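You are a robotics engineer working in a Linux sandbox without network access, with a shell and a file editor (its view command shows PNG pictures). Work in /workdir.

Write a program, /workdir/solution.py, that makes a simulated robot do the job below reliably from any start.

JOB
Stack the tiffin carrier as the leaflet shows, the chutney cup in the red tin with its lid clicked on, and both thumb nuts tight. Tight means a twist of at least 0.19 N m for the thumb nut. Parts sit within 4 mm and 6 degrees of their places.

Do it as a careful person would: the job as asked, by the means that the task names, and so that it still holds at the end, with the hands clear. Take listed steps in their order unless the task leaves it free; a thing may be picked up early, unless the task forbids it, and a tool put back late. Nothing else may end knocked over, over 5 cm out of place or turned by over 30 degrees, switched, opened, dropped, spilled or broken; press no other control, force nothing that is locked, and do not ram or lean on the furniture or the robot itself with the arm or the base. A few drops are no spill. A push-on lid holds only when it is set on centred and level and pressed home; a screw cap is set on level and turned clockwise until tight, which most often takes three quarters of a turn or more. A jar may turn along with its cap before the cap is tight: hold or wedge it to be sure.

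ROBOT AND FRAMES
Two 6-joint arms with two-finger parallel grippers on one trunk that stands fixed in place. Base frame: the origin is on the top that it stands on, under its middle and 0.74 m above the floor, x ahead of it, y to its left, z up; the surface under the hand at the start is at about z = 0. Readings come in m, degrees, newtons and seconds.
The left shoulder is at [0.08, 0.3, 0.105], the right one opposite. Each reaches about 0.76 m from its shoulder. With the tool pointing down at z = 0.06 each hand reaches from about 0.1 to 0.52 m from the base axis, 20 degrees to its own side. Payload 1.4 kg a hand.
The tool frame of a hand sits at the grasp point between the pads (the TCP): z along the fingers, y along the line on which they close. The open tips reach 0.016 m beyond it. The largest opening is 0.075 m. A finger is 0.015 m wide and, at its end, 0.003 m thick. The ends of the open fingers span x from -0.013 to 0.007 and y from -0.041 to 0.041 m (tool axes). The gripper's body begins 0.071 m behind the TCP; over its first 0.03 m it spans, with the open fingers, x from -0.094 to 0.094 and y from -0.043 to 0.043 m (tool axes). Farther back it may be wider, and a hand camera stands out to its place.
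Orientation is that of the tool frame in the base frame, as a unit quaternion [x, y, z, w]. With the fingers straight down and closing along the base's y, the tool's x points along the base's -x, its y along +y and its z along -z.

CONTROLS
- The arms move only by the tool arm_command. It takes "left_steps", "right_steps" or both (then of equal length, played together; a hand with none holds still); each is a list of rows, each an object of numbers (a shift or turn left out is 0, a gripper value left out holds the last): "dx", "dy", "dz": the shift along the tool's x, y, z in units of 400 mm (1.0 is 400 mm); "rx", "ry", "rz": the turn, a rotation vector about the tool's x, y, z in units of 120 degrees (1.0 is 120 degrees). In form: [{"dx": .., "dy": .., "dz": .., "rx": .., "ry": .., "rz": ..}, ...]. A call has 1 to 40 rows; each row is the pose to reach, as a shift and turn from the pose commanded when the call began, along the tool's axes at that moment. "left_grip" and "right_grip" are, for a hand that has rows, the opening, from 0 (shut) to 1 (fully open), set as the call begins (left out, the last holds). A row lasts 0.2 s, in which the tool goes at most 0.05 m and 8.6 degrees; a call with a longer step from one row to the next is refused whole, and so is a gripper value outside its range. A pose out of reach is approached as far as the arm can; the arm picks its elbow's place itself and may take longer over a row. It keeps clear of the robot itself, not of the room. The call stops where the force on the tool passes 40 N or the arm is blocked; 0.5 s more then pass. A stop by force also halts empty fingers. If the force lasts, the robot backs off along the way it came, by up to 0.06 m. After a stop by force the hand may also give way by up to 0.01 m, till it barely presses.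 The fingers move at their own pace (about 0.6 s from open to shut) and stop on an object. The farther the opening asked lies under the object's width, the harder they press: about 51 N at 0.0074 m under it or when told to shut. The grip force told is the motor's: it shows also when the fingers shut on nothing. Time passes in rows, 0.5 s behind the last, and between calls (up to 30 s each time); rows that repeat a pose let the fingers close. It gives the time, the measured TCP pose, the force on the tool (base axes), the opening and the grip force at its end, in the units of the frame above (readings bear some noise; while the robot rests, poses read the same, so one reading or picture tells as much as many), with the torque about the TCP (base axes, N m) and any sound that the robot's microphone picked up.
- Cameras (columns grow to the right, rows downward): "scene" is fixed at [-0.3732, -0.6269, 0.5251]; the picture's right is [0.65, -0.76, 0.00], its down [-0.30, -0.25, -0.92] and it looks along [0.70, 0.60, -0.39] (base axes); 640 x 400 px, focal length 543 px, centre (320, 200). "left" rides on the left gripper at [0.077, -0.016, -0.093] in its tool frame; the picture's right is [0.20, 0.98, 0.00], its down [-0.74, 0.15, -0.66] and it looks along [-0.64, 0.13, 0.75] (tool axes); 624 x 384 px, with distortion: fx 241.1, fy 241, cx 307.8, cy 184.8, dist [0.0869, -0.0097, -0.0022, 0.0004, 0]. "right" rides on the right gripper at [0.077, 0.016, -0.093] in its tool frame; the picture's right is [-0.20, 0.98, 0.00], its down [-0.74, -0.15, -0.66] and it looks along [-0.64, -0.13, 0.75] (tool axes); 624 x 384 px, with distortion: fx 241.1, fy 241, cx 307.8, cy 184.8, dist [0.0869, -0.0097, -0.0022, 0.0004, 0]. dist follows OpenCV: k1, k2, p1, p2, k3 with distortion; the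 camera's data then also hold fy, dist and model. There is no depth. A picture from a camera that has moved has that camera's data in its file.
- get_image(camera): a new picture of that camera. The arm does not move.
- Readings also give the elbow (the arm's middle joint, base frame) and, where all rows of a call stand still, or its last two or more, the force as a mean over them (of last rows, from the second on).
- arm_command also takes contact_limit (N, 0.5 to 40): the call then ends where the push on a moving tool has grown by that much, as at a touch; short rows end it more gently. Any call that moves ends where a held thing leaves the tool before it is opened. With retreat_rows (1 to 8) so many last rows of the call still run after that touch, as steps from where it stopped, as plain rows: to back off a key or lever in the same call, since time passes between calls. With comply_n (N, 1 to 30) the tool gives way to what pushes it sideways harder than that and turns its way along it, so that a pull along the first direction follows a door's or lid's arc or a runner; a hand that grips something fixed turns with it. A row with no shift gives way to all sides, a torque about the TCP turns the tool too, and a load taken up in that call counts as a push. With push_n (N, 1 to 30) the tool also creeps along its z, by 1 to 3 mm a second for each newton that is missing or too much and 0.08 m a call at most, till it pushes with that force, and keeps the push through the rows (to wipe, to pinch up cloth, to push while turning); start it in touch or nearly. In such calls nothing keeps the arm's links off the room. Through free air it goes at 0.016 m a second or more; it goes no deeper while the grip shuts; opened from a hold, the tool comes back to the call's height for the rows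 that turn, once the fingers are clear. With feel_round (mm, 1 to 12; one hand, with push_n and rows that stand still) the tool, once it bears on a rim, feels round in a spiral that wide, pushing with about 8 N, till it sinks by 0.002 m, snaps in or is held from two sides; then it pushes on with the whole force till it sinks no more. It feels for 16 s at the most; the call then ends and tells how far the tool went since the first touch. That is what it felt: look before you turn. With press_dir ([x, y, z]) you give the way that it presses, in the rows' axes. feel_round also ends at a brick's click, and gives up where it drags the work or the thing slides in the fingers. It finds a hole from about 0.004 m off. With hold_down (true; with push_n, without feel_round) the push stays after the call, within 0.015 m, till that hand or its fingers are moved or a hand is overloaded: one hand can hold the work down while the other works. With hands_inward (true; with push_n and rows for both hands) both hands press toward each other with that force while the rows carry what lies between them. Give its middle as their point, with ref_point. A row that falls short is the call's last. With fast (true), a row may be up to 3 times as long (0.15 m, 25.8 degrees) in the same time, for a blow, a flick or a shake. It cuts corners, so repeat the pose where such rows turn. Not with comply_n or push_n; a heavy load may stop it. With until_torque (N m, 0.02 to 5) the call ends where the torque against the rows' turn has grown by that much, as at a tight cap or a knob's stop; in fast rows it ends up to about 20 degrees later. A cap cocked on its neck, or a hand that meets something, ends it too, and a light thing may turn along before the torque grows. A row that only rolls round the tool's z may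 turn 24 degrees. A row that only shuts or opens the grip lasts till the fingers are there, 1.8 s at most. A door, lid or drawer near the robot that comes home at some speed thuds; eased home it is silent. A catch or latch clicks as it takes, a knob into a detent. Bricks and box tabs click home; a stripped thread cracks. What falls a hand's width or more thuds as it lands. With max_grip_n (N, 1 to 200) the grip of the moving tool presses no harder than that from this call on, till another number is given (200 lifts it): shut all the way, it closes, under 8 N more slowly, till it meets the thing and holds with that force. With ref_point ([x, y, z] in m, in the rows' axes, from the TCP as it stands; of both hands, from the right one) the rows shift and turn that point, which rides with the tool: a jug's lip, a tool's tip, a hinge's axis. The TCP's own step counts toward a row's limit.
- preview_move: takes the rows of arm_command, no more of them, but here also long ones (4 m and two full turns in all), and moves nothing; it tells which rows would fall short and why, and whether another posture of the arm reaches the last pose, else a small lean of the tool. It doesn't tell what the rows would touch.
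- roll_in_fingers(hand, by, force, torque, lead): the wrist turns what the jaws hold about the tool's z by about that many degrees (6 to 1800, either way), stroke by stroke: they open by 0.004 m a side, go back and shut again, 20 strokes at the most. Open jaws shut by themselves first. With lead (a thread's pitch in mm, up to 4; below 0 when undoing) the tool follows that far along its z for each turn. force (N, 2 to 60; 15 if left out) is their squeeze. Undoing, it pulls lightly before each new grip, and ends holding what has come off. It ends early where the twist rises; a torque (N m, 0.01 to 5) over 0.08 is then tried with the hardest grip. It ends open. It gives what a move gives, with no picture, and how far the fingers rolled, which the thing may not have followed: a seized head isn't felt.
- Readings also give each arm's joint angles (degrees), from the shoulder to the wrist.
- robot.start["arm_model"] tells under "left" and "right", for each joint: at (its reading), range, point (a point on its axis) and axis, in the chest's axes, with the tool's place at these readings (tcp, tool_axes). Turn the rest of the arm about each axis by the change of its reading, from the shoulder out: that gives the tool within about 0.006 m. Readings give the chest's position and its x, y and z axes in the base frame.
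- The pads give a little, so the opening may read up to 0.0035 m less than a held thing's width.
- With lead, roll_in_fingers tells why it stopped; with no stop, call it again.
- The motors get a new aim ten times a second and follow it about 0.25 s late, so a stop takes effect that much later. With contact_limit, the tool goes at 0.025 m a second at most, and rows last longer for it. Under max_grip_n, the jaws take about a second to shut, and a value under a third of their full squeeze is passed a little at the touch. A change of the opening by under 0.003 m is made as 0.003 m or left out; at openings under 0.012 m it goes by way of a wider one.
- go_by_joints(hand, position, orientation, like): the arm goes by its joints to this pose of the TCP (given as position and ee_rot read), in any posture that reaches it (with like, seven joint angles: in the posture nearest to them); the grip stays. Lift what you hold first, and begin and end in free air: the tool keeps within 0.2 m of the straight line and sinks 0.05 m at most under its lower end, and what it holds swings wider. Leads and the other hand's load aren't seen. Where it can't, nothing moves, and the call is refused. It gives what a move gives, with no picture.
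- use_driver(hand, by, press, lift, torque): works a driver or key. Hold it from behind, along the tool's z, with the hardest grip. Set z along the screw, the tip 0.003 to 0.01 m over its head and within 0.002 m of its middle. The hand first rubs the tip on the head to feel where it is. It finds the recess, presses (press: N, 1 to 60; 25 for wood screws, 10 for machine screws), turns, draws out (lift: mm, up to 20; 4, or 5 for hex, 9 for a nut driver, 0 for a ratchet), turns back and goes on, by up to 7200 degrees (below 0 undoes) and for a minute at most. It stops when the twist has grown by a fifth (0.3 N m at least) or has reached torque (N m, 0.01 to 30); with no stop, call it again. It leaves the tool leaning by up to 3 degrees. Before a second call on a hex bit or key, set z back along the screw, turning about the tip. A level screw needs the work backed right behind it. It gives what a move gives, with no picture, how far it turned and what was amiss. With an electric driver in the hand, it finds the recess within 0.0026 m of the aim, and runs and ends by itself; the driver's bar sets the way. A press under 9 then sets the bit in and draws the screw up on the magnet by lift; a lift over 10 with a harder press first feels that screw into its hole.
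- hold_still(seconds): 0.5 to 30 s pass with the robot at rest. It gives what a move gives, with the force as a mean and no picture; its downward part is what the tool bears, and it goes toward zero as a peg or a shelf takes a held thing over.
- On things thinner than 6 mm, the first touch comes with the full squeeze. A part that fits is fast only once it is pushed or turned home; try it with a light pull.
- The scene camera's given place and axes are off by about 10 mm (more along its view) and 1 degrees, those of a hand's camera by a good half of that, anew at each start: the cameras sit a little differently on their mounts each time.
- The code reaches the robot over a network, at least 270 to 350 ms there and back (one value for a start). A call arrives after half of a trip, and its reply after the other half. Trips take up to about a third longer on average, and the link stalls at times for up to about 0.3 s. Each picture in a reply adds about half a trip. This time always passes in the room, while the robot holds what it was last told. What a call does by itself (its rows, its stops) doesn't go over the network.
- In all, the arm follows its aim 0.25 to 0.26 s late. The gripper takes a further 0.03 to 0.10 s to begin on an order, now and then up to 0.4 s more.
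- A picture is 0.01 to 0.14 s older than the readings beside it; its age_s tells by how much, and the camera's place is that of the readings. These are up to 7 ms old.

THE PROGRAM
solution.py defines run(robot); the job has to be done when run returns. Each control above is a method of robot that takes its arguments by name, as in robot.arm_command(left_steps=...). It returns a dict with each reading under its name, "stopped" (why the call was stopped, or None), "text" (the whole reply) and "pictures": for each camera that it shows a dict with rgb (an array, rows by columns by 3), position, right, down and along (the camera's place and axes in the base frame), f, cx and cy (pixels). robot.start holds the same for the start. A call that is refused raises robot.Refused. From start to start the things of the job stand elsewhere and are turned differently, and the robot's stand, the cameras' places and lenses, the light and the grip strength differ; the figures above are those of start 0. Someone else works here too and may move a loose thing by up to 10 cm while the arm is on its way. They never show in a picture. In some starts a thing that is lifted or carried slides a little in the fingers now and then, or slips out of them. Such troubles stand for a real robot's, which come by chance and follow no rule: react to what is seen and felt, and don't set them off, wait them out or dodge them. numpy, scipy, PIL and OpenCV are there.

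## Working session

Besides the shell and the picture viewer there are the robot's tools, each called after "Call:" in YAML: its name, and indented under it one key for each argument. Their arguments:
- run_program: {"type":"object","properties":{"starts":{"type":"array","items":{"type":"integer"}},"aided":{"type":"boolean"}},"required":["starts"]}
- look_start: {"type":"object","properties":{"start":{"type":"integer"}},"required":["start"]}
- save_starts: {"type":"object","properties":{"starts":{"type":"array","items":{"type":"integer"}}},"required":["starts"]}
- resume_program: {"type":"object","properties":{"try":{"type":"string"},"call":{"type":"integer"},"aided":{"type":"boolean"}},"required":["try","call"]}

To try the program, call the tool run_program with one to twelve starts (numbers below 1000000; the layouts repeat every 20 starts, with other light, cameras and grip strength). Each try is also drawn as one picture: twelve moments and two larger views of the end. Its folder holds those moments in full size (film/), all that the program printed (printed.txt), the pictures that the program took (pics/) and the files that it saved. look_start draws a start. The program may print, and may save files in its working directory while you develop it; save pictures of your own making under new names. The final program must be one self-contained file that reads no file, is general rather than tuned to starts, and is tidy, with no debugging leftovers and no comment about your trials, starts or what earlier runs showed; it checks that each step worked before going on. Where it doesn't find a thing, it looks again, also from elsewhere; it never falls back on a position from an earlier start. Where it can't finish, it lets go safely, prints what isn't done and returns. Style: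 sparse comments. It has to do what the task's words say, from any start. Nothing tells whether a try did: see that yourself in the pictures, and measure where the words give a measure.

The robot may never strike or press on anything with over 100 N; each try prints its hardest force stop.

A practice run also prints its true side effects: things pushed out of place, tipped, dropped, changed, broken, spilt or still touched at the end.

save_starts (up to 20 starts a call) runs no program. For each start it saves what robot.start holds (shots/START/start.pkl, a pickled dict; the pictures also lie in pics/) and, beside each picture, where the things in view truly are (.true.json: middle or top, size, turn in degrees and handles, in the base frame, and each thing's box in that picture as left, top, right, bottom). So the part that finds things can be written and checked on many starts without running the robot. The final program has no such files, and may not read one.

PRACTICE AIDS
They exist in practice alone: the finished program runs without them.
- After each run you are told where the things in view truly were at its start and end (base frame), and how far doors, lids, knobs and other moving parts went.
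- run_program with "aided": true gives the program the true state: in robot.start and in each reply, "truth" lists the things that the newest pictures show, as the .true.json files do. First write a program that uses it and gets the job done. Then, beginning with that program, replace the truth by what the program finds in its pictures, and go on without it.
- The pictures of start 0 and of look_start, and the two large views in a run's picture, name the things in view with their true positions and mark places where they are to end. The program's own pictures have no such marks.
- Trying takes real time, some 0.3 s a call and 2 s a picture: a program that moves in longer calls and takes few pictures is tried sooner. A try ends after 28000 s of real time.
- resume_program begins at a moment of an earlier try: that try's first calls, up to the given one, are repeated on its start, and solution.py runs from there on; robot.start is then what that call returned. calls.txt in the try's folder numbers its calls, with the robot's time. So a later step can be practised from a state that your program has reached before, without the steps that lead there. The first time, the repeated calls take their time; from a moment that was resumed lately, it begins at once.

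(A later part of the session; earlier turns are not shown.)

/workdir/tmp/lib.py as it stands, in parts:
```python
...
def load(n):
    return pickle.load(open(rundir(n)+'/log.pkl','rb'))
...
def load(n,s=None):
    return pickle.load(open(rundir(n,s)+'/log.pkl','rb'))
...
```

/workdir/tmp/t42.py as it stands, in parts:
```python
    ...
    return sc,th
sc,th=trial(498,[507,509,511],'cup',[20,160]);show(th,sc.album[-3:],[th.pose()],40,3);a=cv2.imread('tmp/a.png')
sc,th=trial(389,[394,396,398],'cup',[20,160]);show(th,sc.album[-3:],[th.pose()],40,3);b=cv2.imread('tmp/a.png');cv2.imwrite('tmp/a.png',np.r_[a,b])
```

View /workdir/runs/024_start1007/film.png

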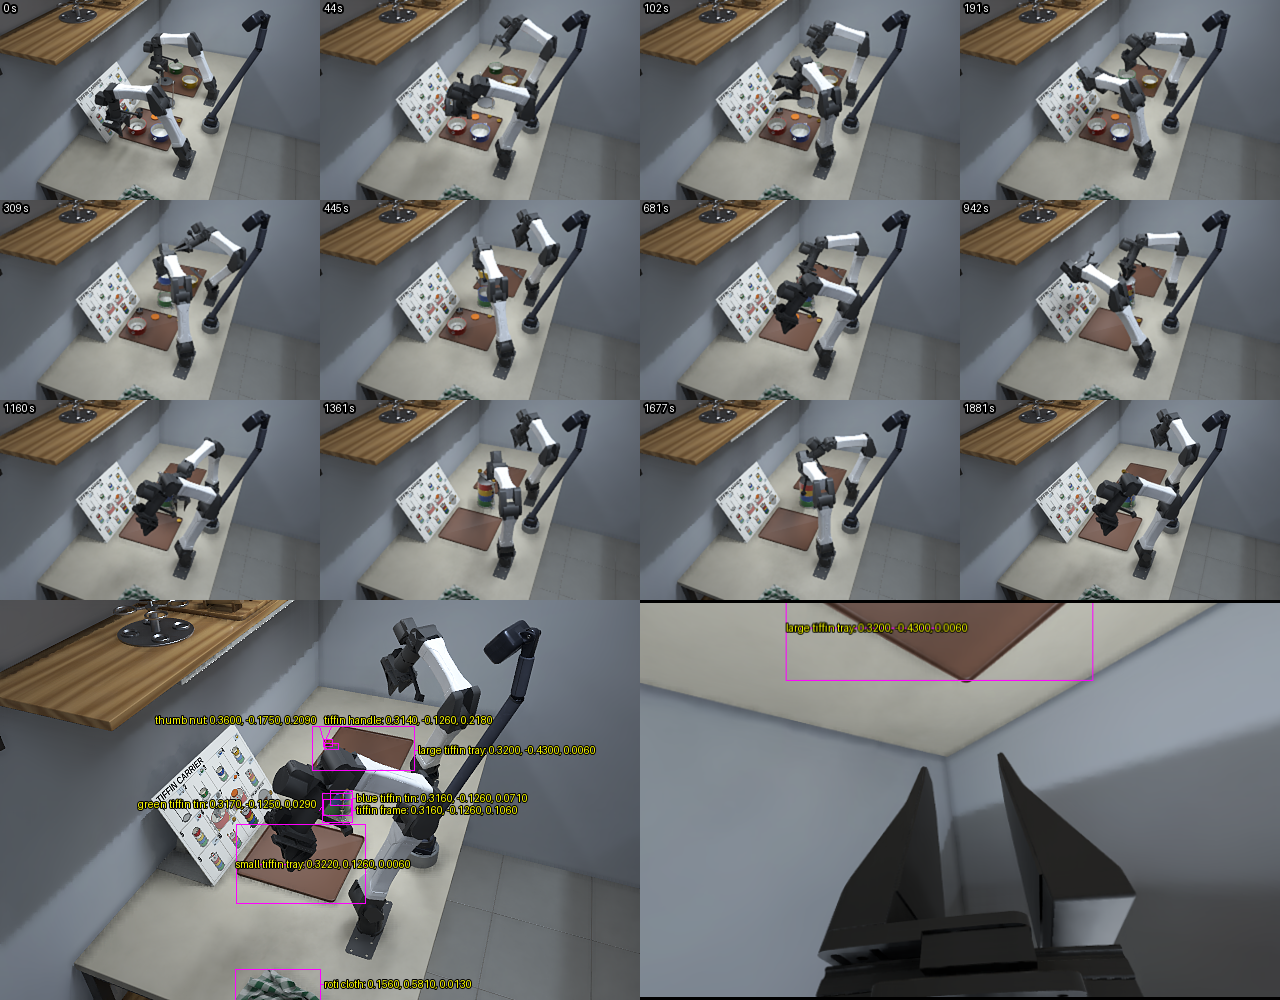

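```bash
cd /workdir; head -c 1500 runs/024_start1010/calls.txt; echo; wc -l runs/024_start1010/calls.txt; ls runs/024_start1010/pics | head -5; ls runs/024_start1010/pics | wc -l; cat tmp/v.py; cat tmp/fr.py; cat src/dev.py | head -120
```

```text
1 3.2 s arm_command
2 6.3 s arm_command
3 8.5 s arm_command
4 8.8 s get_image
5 14.0 s arm_command
6 14.3 s get_image
7 19.1 s arm_command
8 19.4 s get_image
9 24.2 s arm_command
10 24.5 s get_image
11 31.1 s arm_command
12 33.9 s arm_command
13 34.3 s get_image
14 40.5 s arm_command
15 43.3 s arm_command
16 43.6 s get_image
17 48.0 s arm_command
18 48.3 s get_image
19 52.2 s arm_command
20 52.5 s get_image
21 59.3 s arm_command
22 64.9 s arm_command
23 65.3 s get_image
24 71.9 s arm_command
25 77.5 s arm_command
26 77.8 s get_image
27 83.9 s arm_command
28 86.9 s arm_command
29 90.2 s arm_command
30 90.5 s get_image
31 97.0 s arm_command
32 100.8 s arm_command
33 101.1 s get_image
34 128.5 s arm_command
35 128.9 s get_image
36 133.3 s arm_command
37 133.7 s get_image
38 136.9 s arm_command
39 138.1 s arm_command
40 140.3 s arm_command
41 140.7 s get_image
42 149.6 s arm_command
43 155.2 s arm_command
44 157.2 s arm_command
45 157.6 s get_image
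46 158.5 s get_image
47 160.8 s arm_command
48 164.2 s arm_command
49 164.5 s get_image
50 165.5 s get_image
51 170.0 s arm_command
52 170.3 s get_image
53 171.3 s get_image
54 173.7 s arm_command
55 174.0 s get_image
56 174.9 s get_image
57 179.2 s arm_command
58 179.5 s get_image
59 180.5 s get_image
60 184.6 s arm_command
61 185.0 s get_image
62 185.9 s get_image
63 191.2 s arm_command
64 193.8 s arm_command
65 194.2 s get_image
66 195.2 s get_image
67 196.8 s arm_command
68 198.6 s arm_command
69 199.0 s get_image
70 204.1 s arm_co
733 runs/024_start1010/calls.txt
000_left.json
000_left.png
000_right.json
000_right.png
000_scene.json
634
# v.py run start calls [scale] [cols] [nodots]
exec(open('tmp/lib.py').read())
n,s=int(sys.argv[1]),int(sys.argv[2]);calls=list(eval('['+sys.argv[3]+']'));sc=float(sys.argv[4]) if len(sys.argv)>4 else 1.5;cols=int(sys.argv[5]) if len(sys.argv)>5 else 2
L=load(n,s);D=pickle.load(open(rundir(n,s)+'/dots.pkl','rb'));ims=[]
for c in calls:
    for cam,p in (L[c][2].get('pictures') or {}).items():
        im=big(cv2.imdecode(p['rgb'],1),sc,.75)
        if len(sys.argv)<7:
          for k,(name,uv,q,a,su) in enumerate(D.get(c,[])):
            ok=q>=.45 and su<30
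            dots(im,uv.astype(float),(255,0,255) if ok else (255,60,0),sc,0.2)
            cv2.putText(im,f'{name[:9]} q{q:.2f} n{a:.0f} s{su:.0f}',(4,im.shape[0]-6-13*k),0,.42,(255,255,0),1,cv2.LINE_AA)
        cv2.putText(im,f'{c} {cam}',(4,14),0,.5,(0,255,255),1,cv2.LINE_AA);ims.append(im)
sheet(ims,cols)
exec(open('tmp/lib.py').read());use('kin')
import sys
run,st,a,b=map(int,sys.argv[1:5]);L=load(run,st);np.set_printoptions(precision=1,suppress=True)
for i in range(a,min(b+1,len(L))):
    n,k,r,_=L[i];s=f'{i} {n[:3]} '
    if n=='get_image':
        T={t['name']:t for t in r.get('truth',[])};f=T.get('tiffin frame')
        s+=k['camera'][0]+' '+(f"frame {f['centre'][:2]} {f['yaw']} t{f['tilt']}" if f else '')+' nuts '+str([(*[round(1000*x) for x in t['centre'][:2]],round(1000*t['foot_top_z'][0]),round(t['yaw'])) for t in r.get('truth',[]) if t['name']=='thumb nut'])
    else:
        s+=f"t{r['time_s']:.0f} "
        for h in SIDES:
            if h+'_steps' in k or k.get('hand')==h:
                T=read_pose(h,r);c=apply(T,(0,0,.008));s+=f"|{h[0]} n{len(k.get(h+'_steps',[]))} g{k.get(h+'_grip',np.nan)*75:.0f} {c*1000} y{deg(np.arctan2(T[1,1],T[0,1])):.0f} o{r[h+'_opening']*1000:.1f} F{np.array(r[h+'_contact_force'])} "
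        s+=(r.get('stopped') or '')[:50]
    print(s.replace('[ ','[').replace('  ',' '))

import pickle, traceback, sys, time
np.set_printoptions(precision=1,suppress=True,linewidth=220)
class Logger:
    def __init__(s,robot):
        s._r=robot;s.start=robot.start;s.Refused=robot.Refused;s.log=[('start',{},robot.start,None)];s.note=None;s.truth=[];s.time=0
    def __getattr__(s,n):
        f=getattr(s._r,n)
        def call(**k):
            if s.time>CAP:raise Cap
            r=f(**k)
            r2=dict(r);s.time=r.get('time_s',s.time)
            if r.get('truth'):s.truth=r['truth']
            for l in r['text'].split('\n'):
                if 'sound' in l or 'heard' in l or 'click' in l or 'thud' in l: say('TEXT',l)
            if r.get('pictures'):
                r2['pictures']={c:dict(p,rgb=cv2.imencode('.png',p['rgb'])[1]) for c,p in r['pictures'].items()}
            s.log.append((n,k,r2,s.note));s.note=None
            return r
        return call
    def save(s):
        pickle.dump(s.log,open('log.pkl','wb'));pickle.dump(DOTS,open('dots.pkl','wb'));pickle.dump(FITS,open('fits.pkl','wb'));open('trace.txt','w').write('\n'.join(TRACE))
TN={'tiffin frame':'frame','tiffin handle':'handle','chutney cup lid':'cup lid'}
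TRACE=[];DOTS={};FITS=[]
def say(*a):
    TRACE.append(f'{len(LG.log)-1:4d} {LG.time:6.1f} '+' '.join(map(str,a)))
def tru(thing):
    c=[t for t in LG.truth if TN.get(t['name'],t['name'].replace('tiffin tin','tin'))==thing.name or(t['name']=='thumb nut' and 'nut' in thing.name)]
    if not c:return None
    t=min(c,key=lambda t:norm(thing.pose()[:3,3]-t['centre']))
    return [round(1000*x) for x in (*t['centre'][:2],*t['foot_top_z'])]+[round(t['yaw']),t['tilt']]
def six(T):return untwist(T)*np.r_[[1000]*3,[57.3]*3]
def est(t):T=t.pose();return np.r_[T[:3,3]*1000,yaw_of(T),tilt_of(T)]
def debug(kind,*a):
    if kind in('track','fingers'):
        p,t,m=a[:3]
        if m.amount>8:
            DOTS.setdefault(len(LG.log)-1,[]).append((t.name if t else 'fingers',p.project(apply(m.pose(),m.points)).astype(np.float16),m.quality,m.amount,m.surprise))
            FITS.append(dict(call=len(LG.log)-1,side=p.side,name=t.name if t else 'fingers',start=m.start,cov=inv(m.prior),C=m.pose(),q=m.quality,n=m.amount,colour=m.colour,camera=getattr(p,'camera',None),openings={k:h.opening for k,h in JOB.scene.hands.items()},others=[(next((x.name for x in JOB.scene.things if x.shape is sh),None) or next(k for k in SIDES if p.shapes[k] is sh),D) for sh,D in m.others]))
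            if m.quality<.45 or m.surprise>30:say('  miss',p.side,t.name if t else 'fingers',f'n={m.amount:.0f} q={m.quality:.2f} s={m.surprise:.0f}')
    elif kind=='find':
        if a[1].tumbled:m=a[2];say('  cand',a[0].side,np.round(a[3][:3,3]*1000),f'tilt {tilt_of(a[3]):.0f} n {m.amount:.0f} q {m.quality:.2f} con {m.contrast:.2f} col {m.colour:.2f} s {m.surprise:.1f} ev {a[4]:.2f}')
    elif kind=='step':snapshot(a[0].replace('setting the ','').replace(' in place',''))
    elif kind=='play':
        arm,q,slack=a;e=arm.q-q;say('  play',arm.side[0],np.round(q),'err',np.array2string(e,precision=2),'s',slack.astype(int),'mm',(forward(arm.side,arm.q)-forward(arm.side,q))[:3,3]*1000,'bias',np.array2string(arm.bias,precision=2))
    elif kind=='vantage':say('vantage',a[0].side,f'doubt {a[2]:.2f}',a[3].astype(int),a[4]*1000)
    elif kind in('grasp','gripped','lifted'):
        arm,t,g=a;say(kind,arm.side,t.name,'off',six(inv(g)@inv(t.pose())@arm.pose()),f'lean {180-tilt_of(g):.0f} open {arm.hand.opening*1000:.1f}',est(t),tru(t))
    elif kind=='inspect':
        arm,s=a;C,G=s.thing.seen_from(s.base);sd=np.sqrt(np.diag(G@s.thing.tracker.cov@G.T))*np.r_[[1000]*3,[57.3]*3]
        say('inspect',s.thing.name,'rel',six(inv(s.place(0))@s.thing.pose()),'sd',sd,'keys',np.ravel(s.offsets())*1000,'| est',est(s.thing),tru(s.thing),'| base',est(s.base),tru(s.base))
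    elif kind=='wound':
        sc=JOB.scene;say('wound',*[f"{w.arm.side[0]} h {w.height()*1000:.1f} {tru(w.step.thing)} {wrench(w.arm)}" for w in a[0]],'| frame',est(sc.frame),tru(sc.frame))
    elif kind=='twisted':
        w,h=a[:2];say('note twisted',f"{w.arm.side[0]} by {a[2]:.0f} at {w.heading():.0f} tw {w.twist():.2f} sur {a[3]:.2f} h {w.height()*1000:.1f} {wrench(w.arm)} | helper {wrench(h.arm)}")
    elif kind=='probe':truths(a[0])
    else:say(kind,*a)
def wrench(arm):
    r=[x[2] for x in LG.log[-6:] if arm.side+'_torque' in x[2]];r=next((x for x in r[-2:] if x.get('stopped')),r[-1])
    return f"F{np.array(r[arm.side+'_contact_force'])} Tz {r[arm.side+'_torque'][2]:.2f} o {r[arm.side+'_opening']*1000:.1f} g {r[arm.side+'_grip_force']:.0f}"
CAP=2300
def truths(winders):
    LG.get_image(camera='left');say('note truth',*[tru(w.step.thing) for w in winders],tru(JOB.scene.frame))
class Cap(BaseException):pass
def run(robot):
    global LG
    LG=Logger(robot)
    try: main(LG)
    except Cap:print('dev time cap')
    except Exception: traceback.print_exc(file=sys.stdout,limit=-4);say(traceback.format_exc())
    finally: LG.save()
def snapshot(tag):
    sc=JOB.scene;N=sc.tracker.nodes
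    d=dict(cov=sc.tracker.cov,limits=sc.limits,homes=sc.homes,nodes=[{k:(('node',N.index(v)) if isinstance(v,Node) else v) for k,v in vars(n).items() if k in('parent','local','q','first','errors','known','tumbled','misses','votes')} for n in N],
        hands={s:dict(mount=h.mount,opening=h.opening,finger_fits=h.finger_fits) for s,h in sc.hands.items()},arms=[dict(aim=a.aim,bias=a.bias,perch=a.perch) for a in JOB.arms],lens={s:vars(h.lens) for s,h in sc.hands.items()})
    pickle.dump(d,open(f'snap_{len(LG.log)-1+OFFSET}.pkl','wb'));say('SNAP',tag,len(LG.log)-1+OFFSET)
OFFSET=0
def resume(robot,folder,call):
    global JOB,OFFSET
    OFFSET=call;d=pickle.load(open(f'/workdir/runs/{folder}/snap_{call}.pkl','rb'))
    first=folder
    st=pickle.load(open('/workdir/shots/%d/start.pkl'%(int(folder.split('start')[1])%20),'rb'));robot.start=st
    JOB=Job(robot);sc=JOB.scene;N=sc.tracker.nodes;sc.tracker.cov=d['cov'];sc.limits=d['limits'];sc.homes=d.get('homes',{})
    for n,v in zip(N,d['nodes']):
        for k,x in v.items():setattr(n,{'found':'known'}.get(k,k),N[x[1]] if isinstance(x,tuple) and x and x[0]=='node' else x)
        if isinstance(n,Linkage):n.correct(0)
    for s,h in sc.hands.items():vars(h).update(d['hands'][s]);vars(h.lens).update(d['lens'][s])
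    for a,v in zip(JOB.arms,d['arms']):vars(a).update(v)
    return JOB
def main(robot):
    global JOB
    JOB=Job(robot);JOB.run()
```

```bash
cd /workdir; ls runs/024_start1010/pics | sed -n '5,12p'; cat runs/024_start1010/pics/010_*.json | head -c 900; echo; python - <<'E'
import json,glob,numpy as np
for s in (1010,1007):
    fs=sorted(glob.glob(f'runs/024_start{s}/pics/*.json'))
    calls=[l.split() for l in open(f'runs/024_start{s}/calls.txt')]
    im=[c for c in calls if c[3]=='get_image']
    print(s,len(fs),len(im))
    out=[]
    for f,c in zip(fs[3:],im):
        d=json.load(open(f));p=np.array(d['position'])
        if p[2]<0.17 and float(c[1])>800: out.append(f"{f[-14:-5].split('/')[-1]} c{c[0]} t{c[1]} {np.round(p*1000)}")
    print('\n'.join(out))
E
```

```text
000_scene.json
000_scene.png
005_left.json
005_left.png
008_right.json
008_right.png
011_left.json
011_left.png

1010 317 314
375_right c330 t823.6 [ 423. -376.  115.]
378_right c332 t829.0 [ 425. -377.   69.]
380_right c334 t833.8 [ 425. -376.   74.]
385_right c339 t842.7 [ 426. -376.  118.]
425_right c377 t926.2 [ 292. -288.  142.]
427_right c379 t930.8 [ 292. -289.  112.]
429_right c381 t935.0 [ 295. -288.  110.]
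433_right c385 t941.4 [ 287. -298.  139.]
455_left c406 t993.2 [352. 193. 151.]
458_left c409 t998.7 [352. 194. 150.]
461_left c412 t1004.4 [352. 194. 150.]
464_left c415 t1008.0 [352. 194. 149.]
468_left c419 t1013.8 [352. 195. 149.]
473_right c423 t1031.1 [205. 136. 141.]
475_right c425 t1037.3 [206. 139.  86.]
481_right c431 t1047.8 [207. 138. 140.]
486_left c436 t1067.7 [274.  36. 161.]
490_left c440 t1074.1 [274.  36. 161.]
494_left c443 t1079.5 [274.  36. 160.]
497_left c446 t1083.2 [274.  36. 160.]
500_left c449 t1088.7 [273.  36. 160.]
503_left c452 t1094.2 [273.  36. 160.]
506_left c455 t1099.7 [273.  36. 160.]
509_left c458 t1104.3 [273.  36. 160.]
522_left c470 t1139.8 [272. 267. 122.]
524_left c472 t1145.6 [272. 267.  67.]
526_left c474 t1150.4 [275. 265.  68.]
532_left c480 t1164.3 [257. 266. 144.]
534_left c482 t1170.1 [259. 264.  88.]
536_left c484 t1174.8 [260. 265.  91.]
542_left c490 t1188.3 [244. 264. 155.]
544_left c492 t1194.1 [245. 262. 101.]
551_left c498 t1211.5 [244. 266. 146.]
553_left c500 t1217.4 [244. 266.  88.]
555_left c502 t1222.1 [244. 267.  90.]
557_left c504 t1226.8 [244. 266.  92.]
565_right c512 t1257.8 [278.  13. 133.]
567_right c514 t1263.1 [280.  15.  74.]
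570_right c516 t1267.5 [280.  16.  77.]
574_right c520 t1274.9 [283.  22. 130.]
1007 318 315
393_right c347 t871.7 [ 419. -230.  140.]
395_right c349 t876.8 [ 420. -230.   98.]
400_right c354 t885.4 [ 418. -230.  138.]
437_right c389 t961.9 [ 141. -511.  149.]
439_right c391 t966.1 [ 143. -507.  148.]
478_left c429 t1040.6 [321. 100. 142.]
481_left c431 t1046.4 [321.  97.  87.]
489_right c439 t1075.6 [169. -86. 132.]
491_right c441 t1081.2 [171. -86.  77.]
493_right c443 t1085.8 [170. -84.  78.]
499_right c449 t1096.2 [169. -88. 133.]
527_right c475 t1160.2 [205. -90. 155.]
529_right c477 t1165.6 [206. -87.  99.]
535_right c483 t1182.0 [205. -89. 154.]
537_right c485 t1187.4 [206. -88.  99.]
539_right c487 t1191.8 [208. -88. 100.]
545_right c493 t1211.0 [ 79. -45. 137.]
547_right c495 t1216.8 [ 81. -46.  82.]
550_right c497 t1221.4 [ 83. -48.  79.]
556_right c503 t1233.7 [ 86. -46. 154.]
558_right c505 t1239.5 [ 88. -42. 101.]
564_right c511 t1251.7 [ 82. -45. 137.]
566_right c513 t1257.5 [ 83. -45.  82.]
568_right c515 t1262.2 [ 83. -45.  78.]
570_right c517 t1266.9 [ 83. -45.  80.]
576_right c523 t1277.0 [ 84. -49. 132.]cat: 'runs/024_start1010/pics/010_*.json': No such file or directory
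```

```bash
cd /workdir; cat > tmp/ps.py <<'E'
# ps.py folder "ids" [scale] [cols]
import sys,glob,cv2,numpy as np
folder,ids=sys.argv[1],eval('['+sys.argv[2]+']');sc=float(sys.argv[3]) if len(sys.argv)>3 else 1;cols=int(sys.argv[4]) if len(sys.argv)>4 else 2
ims=[]
for i in ids:
    f=glob.glob(f'runs/{folder}/pics/{i:03d}_*.png')[0];im=cv2.imread(f);im=(255*(im/255)**.75).astype(np.uint8);im=cv2.resize(im,None,fx=sc,fy=sc,interpolation=cv2.INTER_AREA if sc<1 else cv2.INTER_CUBIC)
    cv2.putText(im,f.split('/')[-1],(4,14),0,.5,(0,255,255),1,cv2.LINE_AA);ims.append(im)
while len(ims)%cols:ims.append(0*ims[0])
cv2.imwrite('tmp/a.png',np.vstack([np.hstack(ims[i:i+cols]) for i in range(0,len(ims),cols)]))
E
python tmp/ps.py 024_start1010 "522,526,536,544,557,570" 1 2; cp tmp/a.png tmp/b.png; python tmp/ps.py 024_start1007 "481,493,529,539,550,558,570,576" 1 2
```

```text
(no output)
```

View /workdir/tmp/b.png

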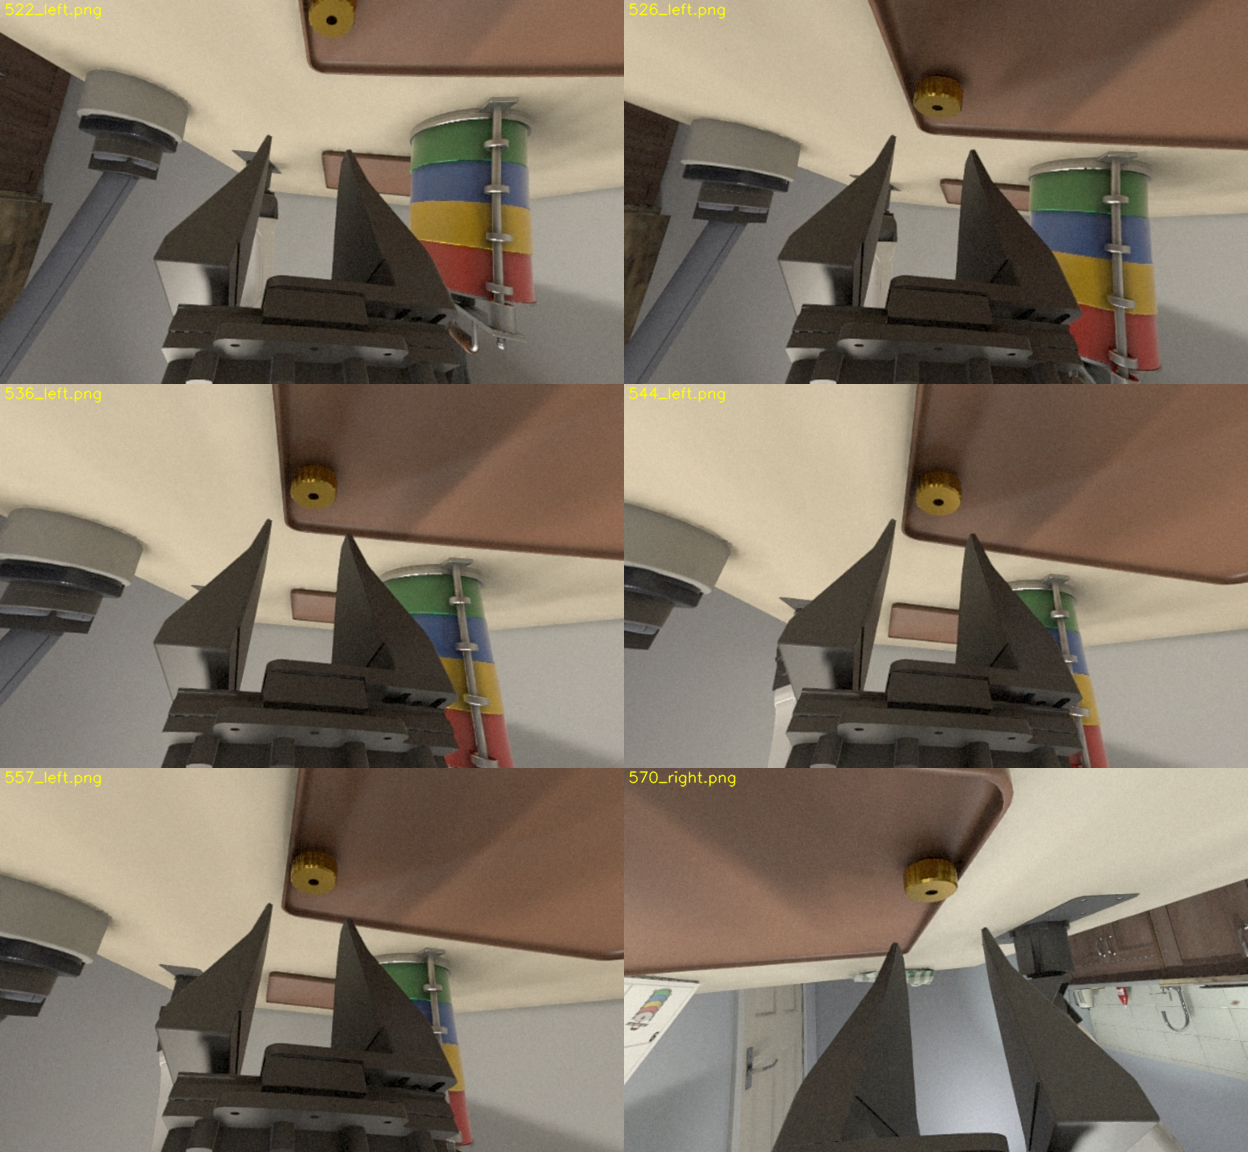

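View /workdir/tmp/a.png

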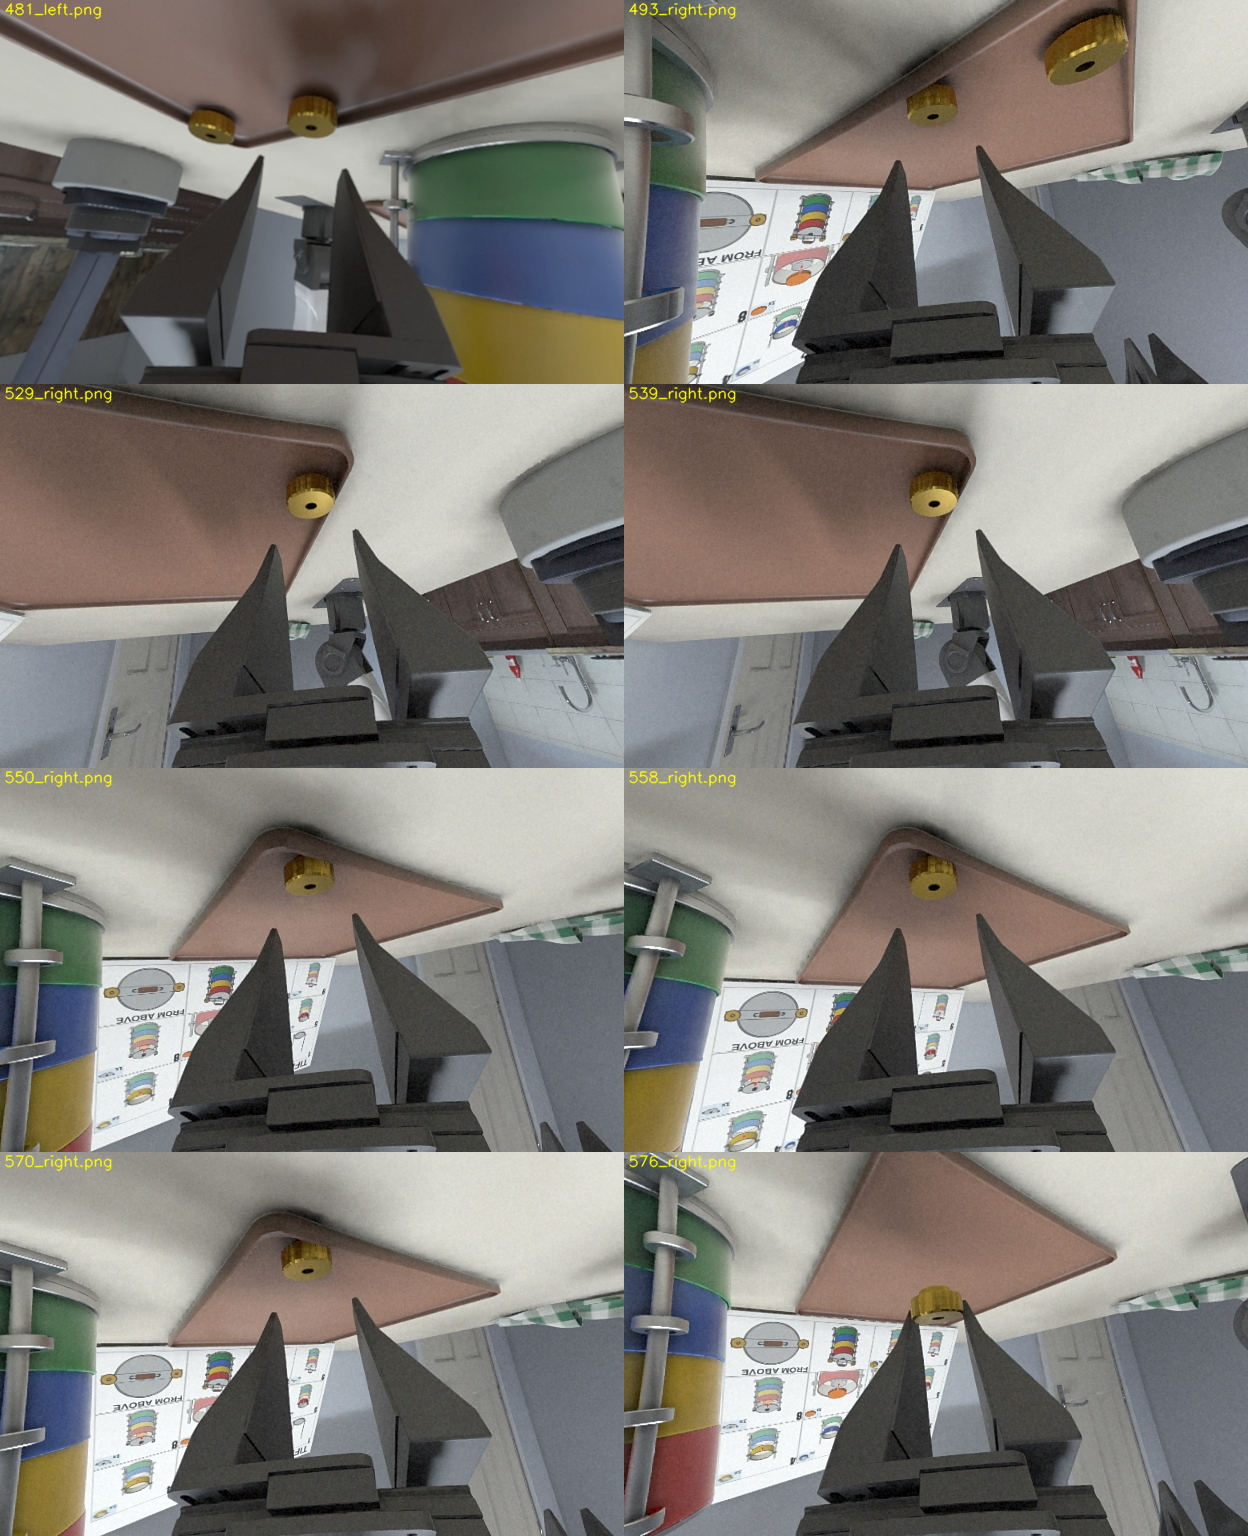

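```bash
cd /workdir; cat tmp/off.py; cat tmp/lib.py; cat tmp/ed.py; wc tmp/sim.py; grep -n "clutter\|RIM" src/*.py tmp/sim.py; ls runs | grep -v 999 | tr '\n' ' '
```

```text
# offline harness: restore(run,start,snap) then feed(calls)
exec(open('tmp/lib.py').read());use('kin','shapes','things','picture','track','scene','arm','plan','job','dev')
class R:Refused=KeyError
def restore(run,start,snap):
    global L,LG,JOB,sc
    L=load(run,start);r=R();r.start=None;LG=Logger(r);JOB=resume(LG,f'{run:03d}_start{start}',snap);sc=JOB.scene;TRACE.clear()
    return sc
def feed(calls,things=None):
    for c in calls:
        sc.read(next(L[i][2] for i in range(c,-1,-1) if 'left_position' in L[i][2]))
        for side,p in L[c][2]['pictures'].items():
            LG.truth=L[c][2].get('truth') or [];sc.see(side,dict(p,rgb=cv2.imdecode(p['rgb'],1)),sc.things if things is None else things)
def show(thing,pictures,Ts,half=40,cols=4):
    ims=[]
    for T in Ts:
      for p in pictures:
        C=T if T.ndim==2 else None;C=inv(p.camera)@T;u=p.project(apply(C,[(0,0,thing.height/2)]))[0].astype(int);k=300/(2*half)
        im=cv2.resize(np.pad(p.rgb.astype(np.uint8),((300,300),(300,300),(0,0)))[u[1]+300-half:u[1]+300+half,u[0]+300-half:u[0]+300+half],(300,300),interpolation=cv2.INTER_CUBIC)
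        dots(im,p.project(apply(C,p.trace(thing.shape,C,[])[0]))-(u-half),(255,0,255),k,.8);ims.append(im)
    sheet(ims,cols)
import pickle,cv2,numpy as np,glob,sys
np.set_printoptions(precision=4,suppress=True,linewidth=200)
def rundir(n):
    return glob.glob(f'/workdir/runs/{int(n):03d}_*')[0]
def load(n):
    return pickle.load(open(rundir(n)+'/log.pkl','rb'))
def pics(n):
    out=[];last=None
    for i,(name,k,r,note) in enumerate(load(n)):
        if 'left_position' in r:last=r
        for c,p in (r.get('pictures') or {}).items():
            p=dict(p)
            if p['rgb'].ndim<3:p['rgb']=cv2.imdecode(p['rgb'],1)
            p.update(cam=c,call=i,reading=last,truth=r.get('truth'),note=note);out.append(p)
    return out
def sheet(ims,cols,path='/workdir/tmp/a.png',scale=1):
    h=max(i.shape[0] for i in ims);w=max(i.shape[1] for i in ims)
    S=np.zeros((h*((len(ims)+cols-1)//cols),w*cols,3),np.uint8)
    for k,i in enumerate(ims):S[k//cols*h:k//cols*h+i.shape[0],k%cols*w:k%cols*w+i.shape[1]]=i
    if scale!=1:S=cv2.resize(S,None,fx=scale,fy=scale,interpolation=cv2.INTER_CUBIC if scale>1 else cv2.INTER_AREA)
    cv2.imwrite(path,S[:,:,::-1])
def use(*names):
    for n in names: exec(compile(open(f'/workdir/src/{n}.py').read(),f'/workdir/src/{n}.py','exec'),globals())
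def rundir(n,s=None):
    return sorted(glob.glob(f'/workdir/runs/{int(n):03d}_start'+('*' if s is None else str(s))))[0]
def starts(n):
    return sorted(int(d.split('start')[-1]) for d in glob.glob(f'/workdir/runs/{int(n):03d}_start*'))
def load(n,s=None):
    return pickle.load(open(rundir(n,s)+'/log.pkl','rb'))
def pics(n,s=None):
    out=[];last=None
    for i,(name,k,r,note) in enumerate(load(n,s)):
        if 'left_position' in r:last=r
        for c,p in (r.get('pictures') or {}).items():
            p=dict(p)
            if p['rgb'].ndim<3:p['rgb']=cv2.imdecode(p['rgb'],1)
            p.update(cam=c,call=i,reading=last,truth=r.get('truth'),note=note);out.append(p)
    return out
def stated(p):
    return pose(Rotation.from_matrix(np.c_[p['right'],p['down'],p['along']]).as_matrix(),p['position'])
def dots(im,uv,col,s=1,r=0):
    for u in np.asarray(uv).reshape(-1,2):
        c=((u+.5)*s-.5)
        if np.abs(c).max()<1e4: cv2.circle(im,tuple((c*16).astype(int).tolist()),int(r*16)+6,col,-1,cv2.LINE_AA,4)
def big(rgb,s=2,gamma=.7):
    return cv2.resize((255*(rgb/255.)**gamma).astype(np.uint8),None,fx=s,fy=s,interpolation=cv2.INTER_CUBIC)
def sub(f,old,new,count=1):
    p='/workdir/src/'+f+'.py';s=open(p).read();assert old in s,(f,old);open(p,'w').write(s.replace(old,new) if count==0 else s.replace(old,new,count))
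def between(f,a,b,new):
    p='/workdir/src/'+f+'.py';s=open(p).read();i=s.index(a);j=s.index(b,i+1) if b else len(s);open(p,'w').write(s[:i]+new+s[j:])
  150   549 11613 tmp/sim.py
src/job.py:375:            cost += 8 * self.scene.clutter(apply(thing.pose() @ hold.poses, np.array(tips))).mean(-1)
src/scene.py:145:    def clutter(self, points):
src/scene.py:149:        edges = np.median([picture.plan_view(RIM) for picture in self.album[-3:]], 0).max(0)
src/scene.py:151:        return (ndimage.map_coordinates(edges, (v, u), order=0) > 40) & (points[..., 2] < RIM + 0.008)
src/things.py:7:TRAY, RIM = 0.004, 0.012
002_start1 003_start0 004_start2 005_start0 005_start1 005_start12 005_start15 005_start16 005_start17 005_start19 005_start3 005_start4 005_start5 005_start7 005_start9 006_start2 007_start2 008_start2 011_start3 011_start5 012_start3 012_start5 013_start0 013_start3 013_start5 013_start7 014_start1 014_start3 014_start5 014_start7 015_start5 016_start5 017_start5 018_start5 019_start0 019_start1 019_start12 019_start3 020_start0 020_start3 020_start5 020_start6 022_start22 022_start25 022_start29 022_start36 023_start41 023_start44 023_start49 023_start57 024_start1004 024_start1007 024_start1008 024_start1010 
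```

```bash
cd /workdir; cat tmp/sim.py; cat final.py
```

```text
# own kinematic toy world with ray-cast pictures: closed-loop test of control flow. sim.py layout first_step last_step [event...]
exec(open('tmp/lib.py').read());use('kin','shapes','things','picture','track','scene','arm','plan','job','dev')
LAY=pickle.load(open('tmp/layouts.pkl','rb'));PROBE=0;CAP=1e9
COL={'green':(60,150,70),'blue':(50,90,200),'yellow':(220,190,40),'red':(200,45,40),'orange':(235,130,30),'brass':(190,160,60),'steel':(170,172,175),None:(45,45,48)}
def cast(shape,o,d):
    t=np.full(len(d),np.inf);N=np.zeros((len(d),3))
    def put(tt,ok,n):
        ok=ok&(tt>.005)&(tt<t);t[ok]=tt[ok];N[ok]=n[ok] if n.ndim==2 else n
    with np.errstate(all='ignore'):
        for back,R,r,lo,hi in shape.tubes:
            p=apply(back,o);v=d@back[:3,:3].T
            for z in(lo,hi):
                tt=(z-p[2])/v[:,2];q=np.hypot(p[0]+tt*v[:,0],p[1]+tt*v[:,1]);put(tt,(q<R)&(q>=r),back[2,:3])
            a=(v[:,:2]**2).sum(1);b=v[:,:2]@p[:2]
            for rr,s in((R,-1),(r,1)):
                if rr:
                    tt=(-b+s*np.sqrt(b*b-a*(p[:2]@p[:2]-rr*rr)))/a;h=p+tt[:,None]*v;put(tt,(h[:,2]>lo)&(h[:,2]<hi),(h*(1,1,0)/rr)@back[:3,:3])
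        for P in shape.hulls:
            rate=d@P[:,:3].T;tt=-(P[:,:3]@o+P[:,3])/rate;e=np.where(rate<0,tt,-np.inf);put(e.max(1),e.max(1)<np.where(rate>=0,tt,np.inf).min(1),P[e.argmax(1),:3])
    return t,N
class Body:pass
class Sim:
    Refused=KeyError
    def __init__(s,l,seed=0):
        s.rng=rng=np.random.default_rng(seed);s.start=start=pickle.load(open(f'shots/{l}/start.pkl','rb'));s.r={k:v for k,v in start.items() if k!='pictures'};s.r.update(text='',stopped=None)
        s.aim={h:read_pose(h,start) for h in SIDES};s.t=0;s.sc=sc=Scene(start);s.steps=leaflet(sc);nuts=list(sc.nuts);s.rays={};s.events=[];s.held={};s.slip={};s.since=0;s.snapped=False
        for h,H in sc.hands.items():
            H.linkage.correct(rng.normal(size=11)*np.sqrt(np.diag(sc.tracker.cov)[H.linkage.slots])*.7);H.camera.correct(rng.normal(size=6)*spread_of(2,4,.3,.3))
            L=H.lens;u=np.dstack(np.meshgrid(np.arange(624.),np.arange(384.))).reshape(-1,1,2)
            x=cv2.undistortPoints(u,np.array([[L.focal[0],0,L.centre[0]],[0,L.focal[1],L.centre[1]],[0,0,1]]),np.array(L.dist))[:,0];x=np.c_[x,np.ones(len(x))];s.rays[h]=x/norm(x,axis=1,keepdims=True)
        for t in LAY[l]:
            t=LAY[l][t] if isinstance(t,(str,int)) else t
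            n=TN.get(t['name'],t['name'].replace('tiffin tin','tin'));th=nuts.pop(0) if n=='thumb nut' else next((x for x in sc.things if x.name==n),None)
            if th:th.local=standing(*t['centre'][:2],th.floor,t['yaw']);th.known=True
        for tube in[(.0109,0,.0,.0044)][:0]:pass
        for n in sc.nuts:n.shape.tubes[0]=(np.eye(4),NUT_RADIUS,.003,.0044,NUT_HEIGHT);n.shape.tubes[1]=(np.eye(4),.0078,.004,0,.0044)
        sc.cup.shape.tube(.021,0,0,.001);sc.frame.shape.tube(.055,0,0,.004)
        for e,g in zip(EARS,(-1,1)):sc.frame.shape.block((min(g*.059,g*.0777),-.0114,0),(max(g*.059,g*.0777),.0114,.004))
    def get_image(s,camera):
        sc=s.sc;H=sc.hands[camera];C=H.camera.pose();o=C[:3,3];d=s.rays[camera]@C[:3,:3].T
        with np.errstate(all='ignore'):t=np.where(d[:,2]<0,(.002-o[2])/d[:,2],9.)
        p=o+t[:,None]*d;rgb=np.outer(1+.04*np.sin(p[:,1]*300+3*np.sin(p[:,0]*25)),(120,105,90.))
        for shape,T,c,R in[(x.shape,x.pose(),(0,0,x.height/2),np.hypot(x.height/2,.08 if x.eared else x.radius)+.003) for x in sc.things]+[(hand_shape(h,s.r[h+'_opening']),G.tool.pose(),(-.03,0,-.1),.15) for h,G in sc.hands.items()]:
            v=apply(T,c)-o;k=np.flatnonzero(d@v>np.sqrt(v@v-R*R)) if v@v>R*R else np.arange(len(d))
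            if not len(k):continue
            tt,N=cast(shape,apply(inv(T),o),d[k]@T[:3,:3]);ok=tt<t[k];N=N[ok]@T[:3,:3].T;N*=-np.sign((N*d[k[ok]]).sum(1))[:,None];k=k[ok];t[k]=tt[ok]
            z=(o[2]+t[k]*d[k,2]-T[2,3])*(shape.colour is not None)
            rgb[k]=np.outer((.55+.4*N@unit((.3,.2,1)))*(.85+4*z.clip(0,.05)),COL[shape.colour])
        rgb=cv2.GaussianBlur(rgb.reshape(384,624,3),(0,0),.7)+s.rng.normal(size=(384,624,3))*2;s.t+=1
        Cn=read_pose(camera,s.r)@H.mount
        return dict(text='',truth=s.truth(),pictures={camera:dict(s.start['pictures'][camera],rgb=rgb.clip(0,255).astype(np.uint8),position=Cn[:3,3],right=Cn[:3,0],down=Cn[:3,1],along=Cn[:3,2])})
    def truth(s):return[dict(name='thumb nut' if 'nut' in x.name else x.name,centre=x.pose()[:3,3],foot_top_z=(x.pose()[2,3],0),yaw=yaw_of(x.pose()),tilt=round(tilt_of(x.pose()))) for x in s.sc.things]
    def go_by_joints(s,hand,**k):s.aim[hand]=read_pose(hand,s.r);return dict(s.r,time_s=s.t)
    def between(s,h,o):
        T=s.sc.hands[h].tool.pose();g=np.array([(x,y,z) for y in np.arange(-o/2,o/2,.0004) for x in(-.004,0,.004) for z in(.004,.009,.014)]).reshape(-1,3)
        for x in s.sc.things:
            if x is not s.sc.frame and len(g) and norm(x.pose()[:3,3]-T[:3,3])<.1:
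                y=g[x.shape.distance(apply(inv(x.pose())@T,g))<=1e-4,1]
                if len(y):return x,(y.max()+y.min())/2,s.step(x).hold.width+.0005
        return None,0,0
    def step(s,x):
        c=[t for t in s.steps if t.thing is x][0]
        if c.thread:c.x=ROD*np.sign((inv(s.sc.frame.pose())@x.pose())[0,3])
        return c
    def land(s,x):
        st=s.step(x);b,z=st.offsets()
        if b.max()<.008 and z.max()<st.mouth+.02 and(st.base.parent or st.base is s.sc.frame):x.reset(st.base,st.nearest_seat(),FLOOR)
        else:
            T=x.pose();rest=min(x.rests,key=lambda r:abs(tilt_of(r)-tilt_of(T)));yaw=yaw_of(T@inv(rest)) if tilt_of(rest)==0 else deg(np.arctan2(T[0,2],-T[1,2]))
            x.reset(None,standing(*T[:2,3],TRAY,yaw)@rest,FLOOR);say('SIM landed',x.name,est(x))
    def arm_command(s,**k):
        stopped=None;heard='';sc=s.sc
        for h in SIDES:
            if h+'_steps' not in k:continue
            H=sc.hands[h];rows=k[h+'_steps'];n=len(rows);assert 1<=n<=40;q=inverse(h,read_pose(h,s.r));A=s.aim[h];nut=0;Y=H.tool.pose()
            if h+'_grip' in k:
                o=k[h+'_grip']*.075;x=s.held.get(h);s.slip[h]=.05 if o or k['max_grip_n']<10 else .45
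                if x and o>s.r[h+'_opening']:
                    del s.held[h]
                    if x.held() and x not in s.held.values():s.land(x)
                elif not x and o<s.r[h+'_opening']:
                    x,y,w=s.between(h,s.r[h+'_opening'])
                    if x and w>o:
                        s.held[h]=x;s.since=0
                        if not(s.step(x).thread and x.parent is sc.frame):x.reset(H.tool,shift(0,-y,0)@inv(H.tool.pose())@x.pose(),FLOOR)
                        s.r[h+'_opening']=w
                if h not in s.held:s.r[h+'_opening']=o
                s.r[h+'_grip_force']=20*(h in s.held)
            for row in rows:
                v=np.array([row.get(c,0) for c in('dx','dy','dz','rx','ry','rz')]);T=A@twist(v*np.repeat([.4,rad(120)],3));a=inverse(h,T);assert np.isfinite(a).all()
                load=burden(h,q);lag=LAG+LAG_BY_LOAD*np.abs(load);a=a+SAG_BY_LOAD*load;q=np.clip(q,a-lag,a+lag);before=H.tool.pose();H.linkage.move_to(q);s.aim[h]=T;x=s.held.get(h)
                if x and x.parent is sc.frame:
                    x.local[2,3]=min(x.local[2,3],max(x.local[2,3]+yaw_of(H.tool.pose()@inv(before))/360*.001,.202-s.slip[h]/2160));nut=max(.202-x.local[2,3],0)*2160
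                elif x and x.parent is H.tool:
                    st=s.step(x);b,z=st.offsets();low=st.seat if b.max()<.003 or(b.max()<.008 and z.mean()<st.mouth-.002) else st.mouth if b.max()<.008 else TRAY-st.base.pose()[2,3]
                    if z.mean()<low and tilt_of(x.pose())<15:x.local=inv(H.tool.pose())@raised(x.pose(),low-z.mean())
                if not x and s.r[h+'_opening']==0 and sc.cap.parent and norm(apply(H.tool.pose(),FINGERTIP)-apply(sc.cap.pose(),(0,0,0)))<.008 and not s.snapped:heard='snap';s.snapped=True
                B=Arm.balls(ARMS[h],q,s.r[h+'_opening'],False);room=sc.room(B[None],[t for t in sc.things if t is x]).min()
                if room<-.004 and s.r[h+'_opening']:s.bumps=min(getattr(s,'bumps',0),room);say('SIM bump',h,round(room*1000))
            s.r[h+'_torque']=[0,0,nut-.11*np.sign(yaw_of(H.tool.pose()@inv(Y)))+s.rng.normal()*.025];T=forward(h,q);s.r[h+'_position']=T[:3,3];s.r[h+'_ee_rot']=Rotation.from_matrix(T[:3,:3]).as_quat();s.since+=h in s.held
            for e in s.events[:1]:
                if e(s,h):s.events.pop(0);stopped=getattr(s,'stop',None);s.stop=None
        s.t+=.2*n+.8
        return dict(s.r,time_s=s.t,stopped=stopped,heard=heard)
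def drop(after,rest=0,dx=.03,dy=.03,yaw=40,z=TRAY,tilt=0):
    def e(s,h):
        x=s.held.get(h)
        if x and x.held() and s.since>=after:
            del s.held[h];s.r[h+'_opening']=0;s.r[h+'_grip_force']=20;s.stop='the held thing left the tool'
            if rest is None:s.land(x)
            else:x.reset(None,standing(*(x.pose()[:2,3]+(dx,dy)),z,yaw)@turn('x',tilt)@x.rests[rest],FLOOR)
            say('SIM dropped',x.name,est(x));return True
    return e
def move(name,dx,dy,yaw=0,near=.16):
    def e(s,h):
        x=next(t for t in s.sc.things if t.name==name)
        if JOB.scene.homes and norm((s.sc.hands[h].tool.pose()-x.pose())[:2,3])<near:x.local=shift(dx,dy,0)@x.local@turn('z',yaw);say('SIM moved',name,est(x));return True
    return e
def creep(dx,dy,total):
    n=[0]
    def e(s,h):
        if s.sc.nuts[0].parent is s.sc.frame and s.sc.nuts[0].local[2,3]<.2086 and h=='left':
            s.sc.frame.local=shift(dx,dy,0)@s.sc.frame.local;n[0]+=1
            return n[0]>=total
    return e
def snapshot(tag):say('SNAP',tag)
def scenario(l,first,last,events=(),seed=0,survey=True):
    global LG,JOB,ARMS
    TRACE.clear();FITS.clear();DOTS.clear();t0=time.time();S=Sim(l,seed);ARMS={h:Arm(S,S.sc,h) for h in SIDES};LG=Logger(S);JOB=job=Job(LG)
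    for st,mine in list(zip(S.steps,job.steps))[:first]:
        st.thing.reset(st.base,shift(st.x,0,st.seat),FLOOR);mine.thing.reset(mine.base,shift(st.x,0,st.seat),spread_of(1,.7,.7,1));mine.thing.known=True;mine.thing.votes[0]=99
    if first:job.scene.frame.reset(None,S.sc.frame.pose(),spread_of(2,.3,.4,2));job.scene.frame.known=True;job.scene.frame.votes[0]=99
    try:
        if first:
            for t,m in zip(S.sc.things,job.scene.things):
                if not m.known:m.reset(None,t.pose(),spread_of(2,1,.4,2));m.known=True;m.votes[0]=99
            for a in job.arms:a.play(line(a.q,a.rest,.03),WIDEST);job.look(a,job.scene.loose());a.grip(0);job.look(a,job.scene.loose())
            job.scene.fence()
        else:job.survey()
        S.events=list(events)
        for st in job.steps[first:last]:say('SNAP',st.thing.name);job.persist(job.put,st)
        if last>10:job.persist(job.fasten,job.steps[-2:])
        job.persist(job.withdraw)
    except Exception:print('  !',repr(sys.exception()),[f'{f.name}:{f.lineno}' for f in traceback.extract_tb(sys.exception().__traceback__)[1:]])
    import re
    notes=[re.sub(r'\[ +','[',re.sub(' +',' ',x.split(None,2)[2]))[:90] for x in TRACE if any(w in x for w in('setback','SIM','refound','relay')) and 'bump' not in x]
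    print(f'L{l} {first}-{last} sim {S.t:.0f}s cpu {time.time()-t0:.0f}s bump {getattr(S,"bumps",0)*1000:.0f} nuts',[round(max(.202-n.local[2,3],0)*2160,2) for n in S.sc.nuts if n.parent],'placed',[int(S.step(st.thing).seated()) for st in S.steps[first:last]],*['\n     '+n for n in notes[:14]],flush=True)
    d=f'runs/999_start{seed}';os.makedirs(d,exist_ok=True);os.chdir(d);LG.save();os.chdir('/workdir')
if __name__=='__main__':
    for a in sys.argv[1:]:eval('scenario('+a+')')
# builds the final solution from src/, without the development hooks
import ast,re,sys,collections
names='kin shapes things picture track scene arm plan job'.split()
text=''.join(open(f'/workdir/src/{n}.py').read() for n in names)
text='\n'.join(l for l in text.split('\n') if not l.strip().startswith('debug('))
head='''"""Stacks a tiffin carrier and tightens its thumb nuts.

Models of the parts are fitted to the edges in the hand cameras' pictures, and one filter keeps their poses together
with the errors of the arms. Each part is taken, lined up under the eyes of both hands, set down and checked.
"""

'''
text=head+text.rstrip('\n')+'\n\n\ndef run(robot):\n    Job(robot).run()\n'
tree=ast.parse(text);assert 'debug' not in text
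open(sys.argv[1] if len(sys.argv)>1 else '/workdir/solution.py','w').write(text)
loads=collections.Counter(n.id for n in ast.walk(tree) if isinstance(n,ast.Name) and isinstance(n.ctx,ast.Load))
attrs=collections.Counter(n.attr for n in ast.walk(tree) if isinstance(n,ast.Attribute) and isinstance(n.ctx,ast.Load))
for n in ast.walk(tree):
    if isinstance(n,(ast.FunctionDef,ast.ClassDef)) and not loads[n.name] and not attrs[n.name] and not n.name.startswith('__'):print('unused def',n.name)
    if isinstance(n,ast.Attribute) and isinstance(n.ctx,ast.Store) and not attrs[n.attr]:print('unused attr',n.attr,n.lineno)
    if isinstance(n,ast.Name) and isinstance(n.ctx,ast.Store) and not loads[n.id] and n.id!='_':print('unused name',n.id,n.lineno)
    if isinstance(n,ast.FunctionDef):
        used={m.id for m in ast.walk(n) if isinstance(m,ast.Name) and isinstance(m.ctx,ast.Load)}
        for m in ast.walk(n):
            if isinstance(m,ast.Name) and isinstance(m.ctx,ast.Store) and m.id not in used and m.id!='_':print('unused local',n.name,m.id)
        for a in n.args.args:
            if a.arg not in used and a.arg!='self':print('unused arg',n.name,a.arg)
    if isinstance(n,(ast.Import,ast.ImportFrom)):
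        for a in n.names:
            if not loads[a.asname or a.name]:print('unused import',a.name)
L=text.split('\n');print(len(L),'lines; over 130:',sum(len(l)>130 for l in L),'over 120:',sum(len(l)>120 for l in L),'max',max(map(len,L)))
```

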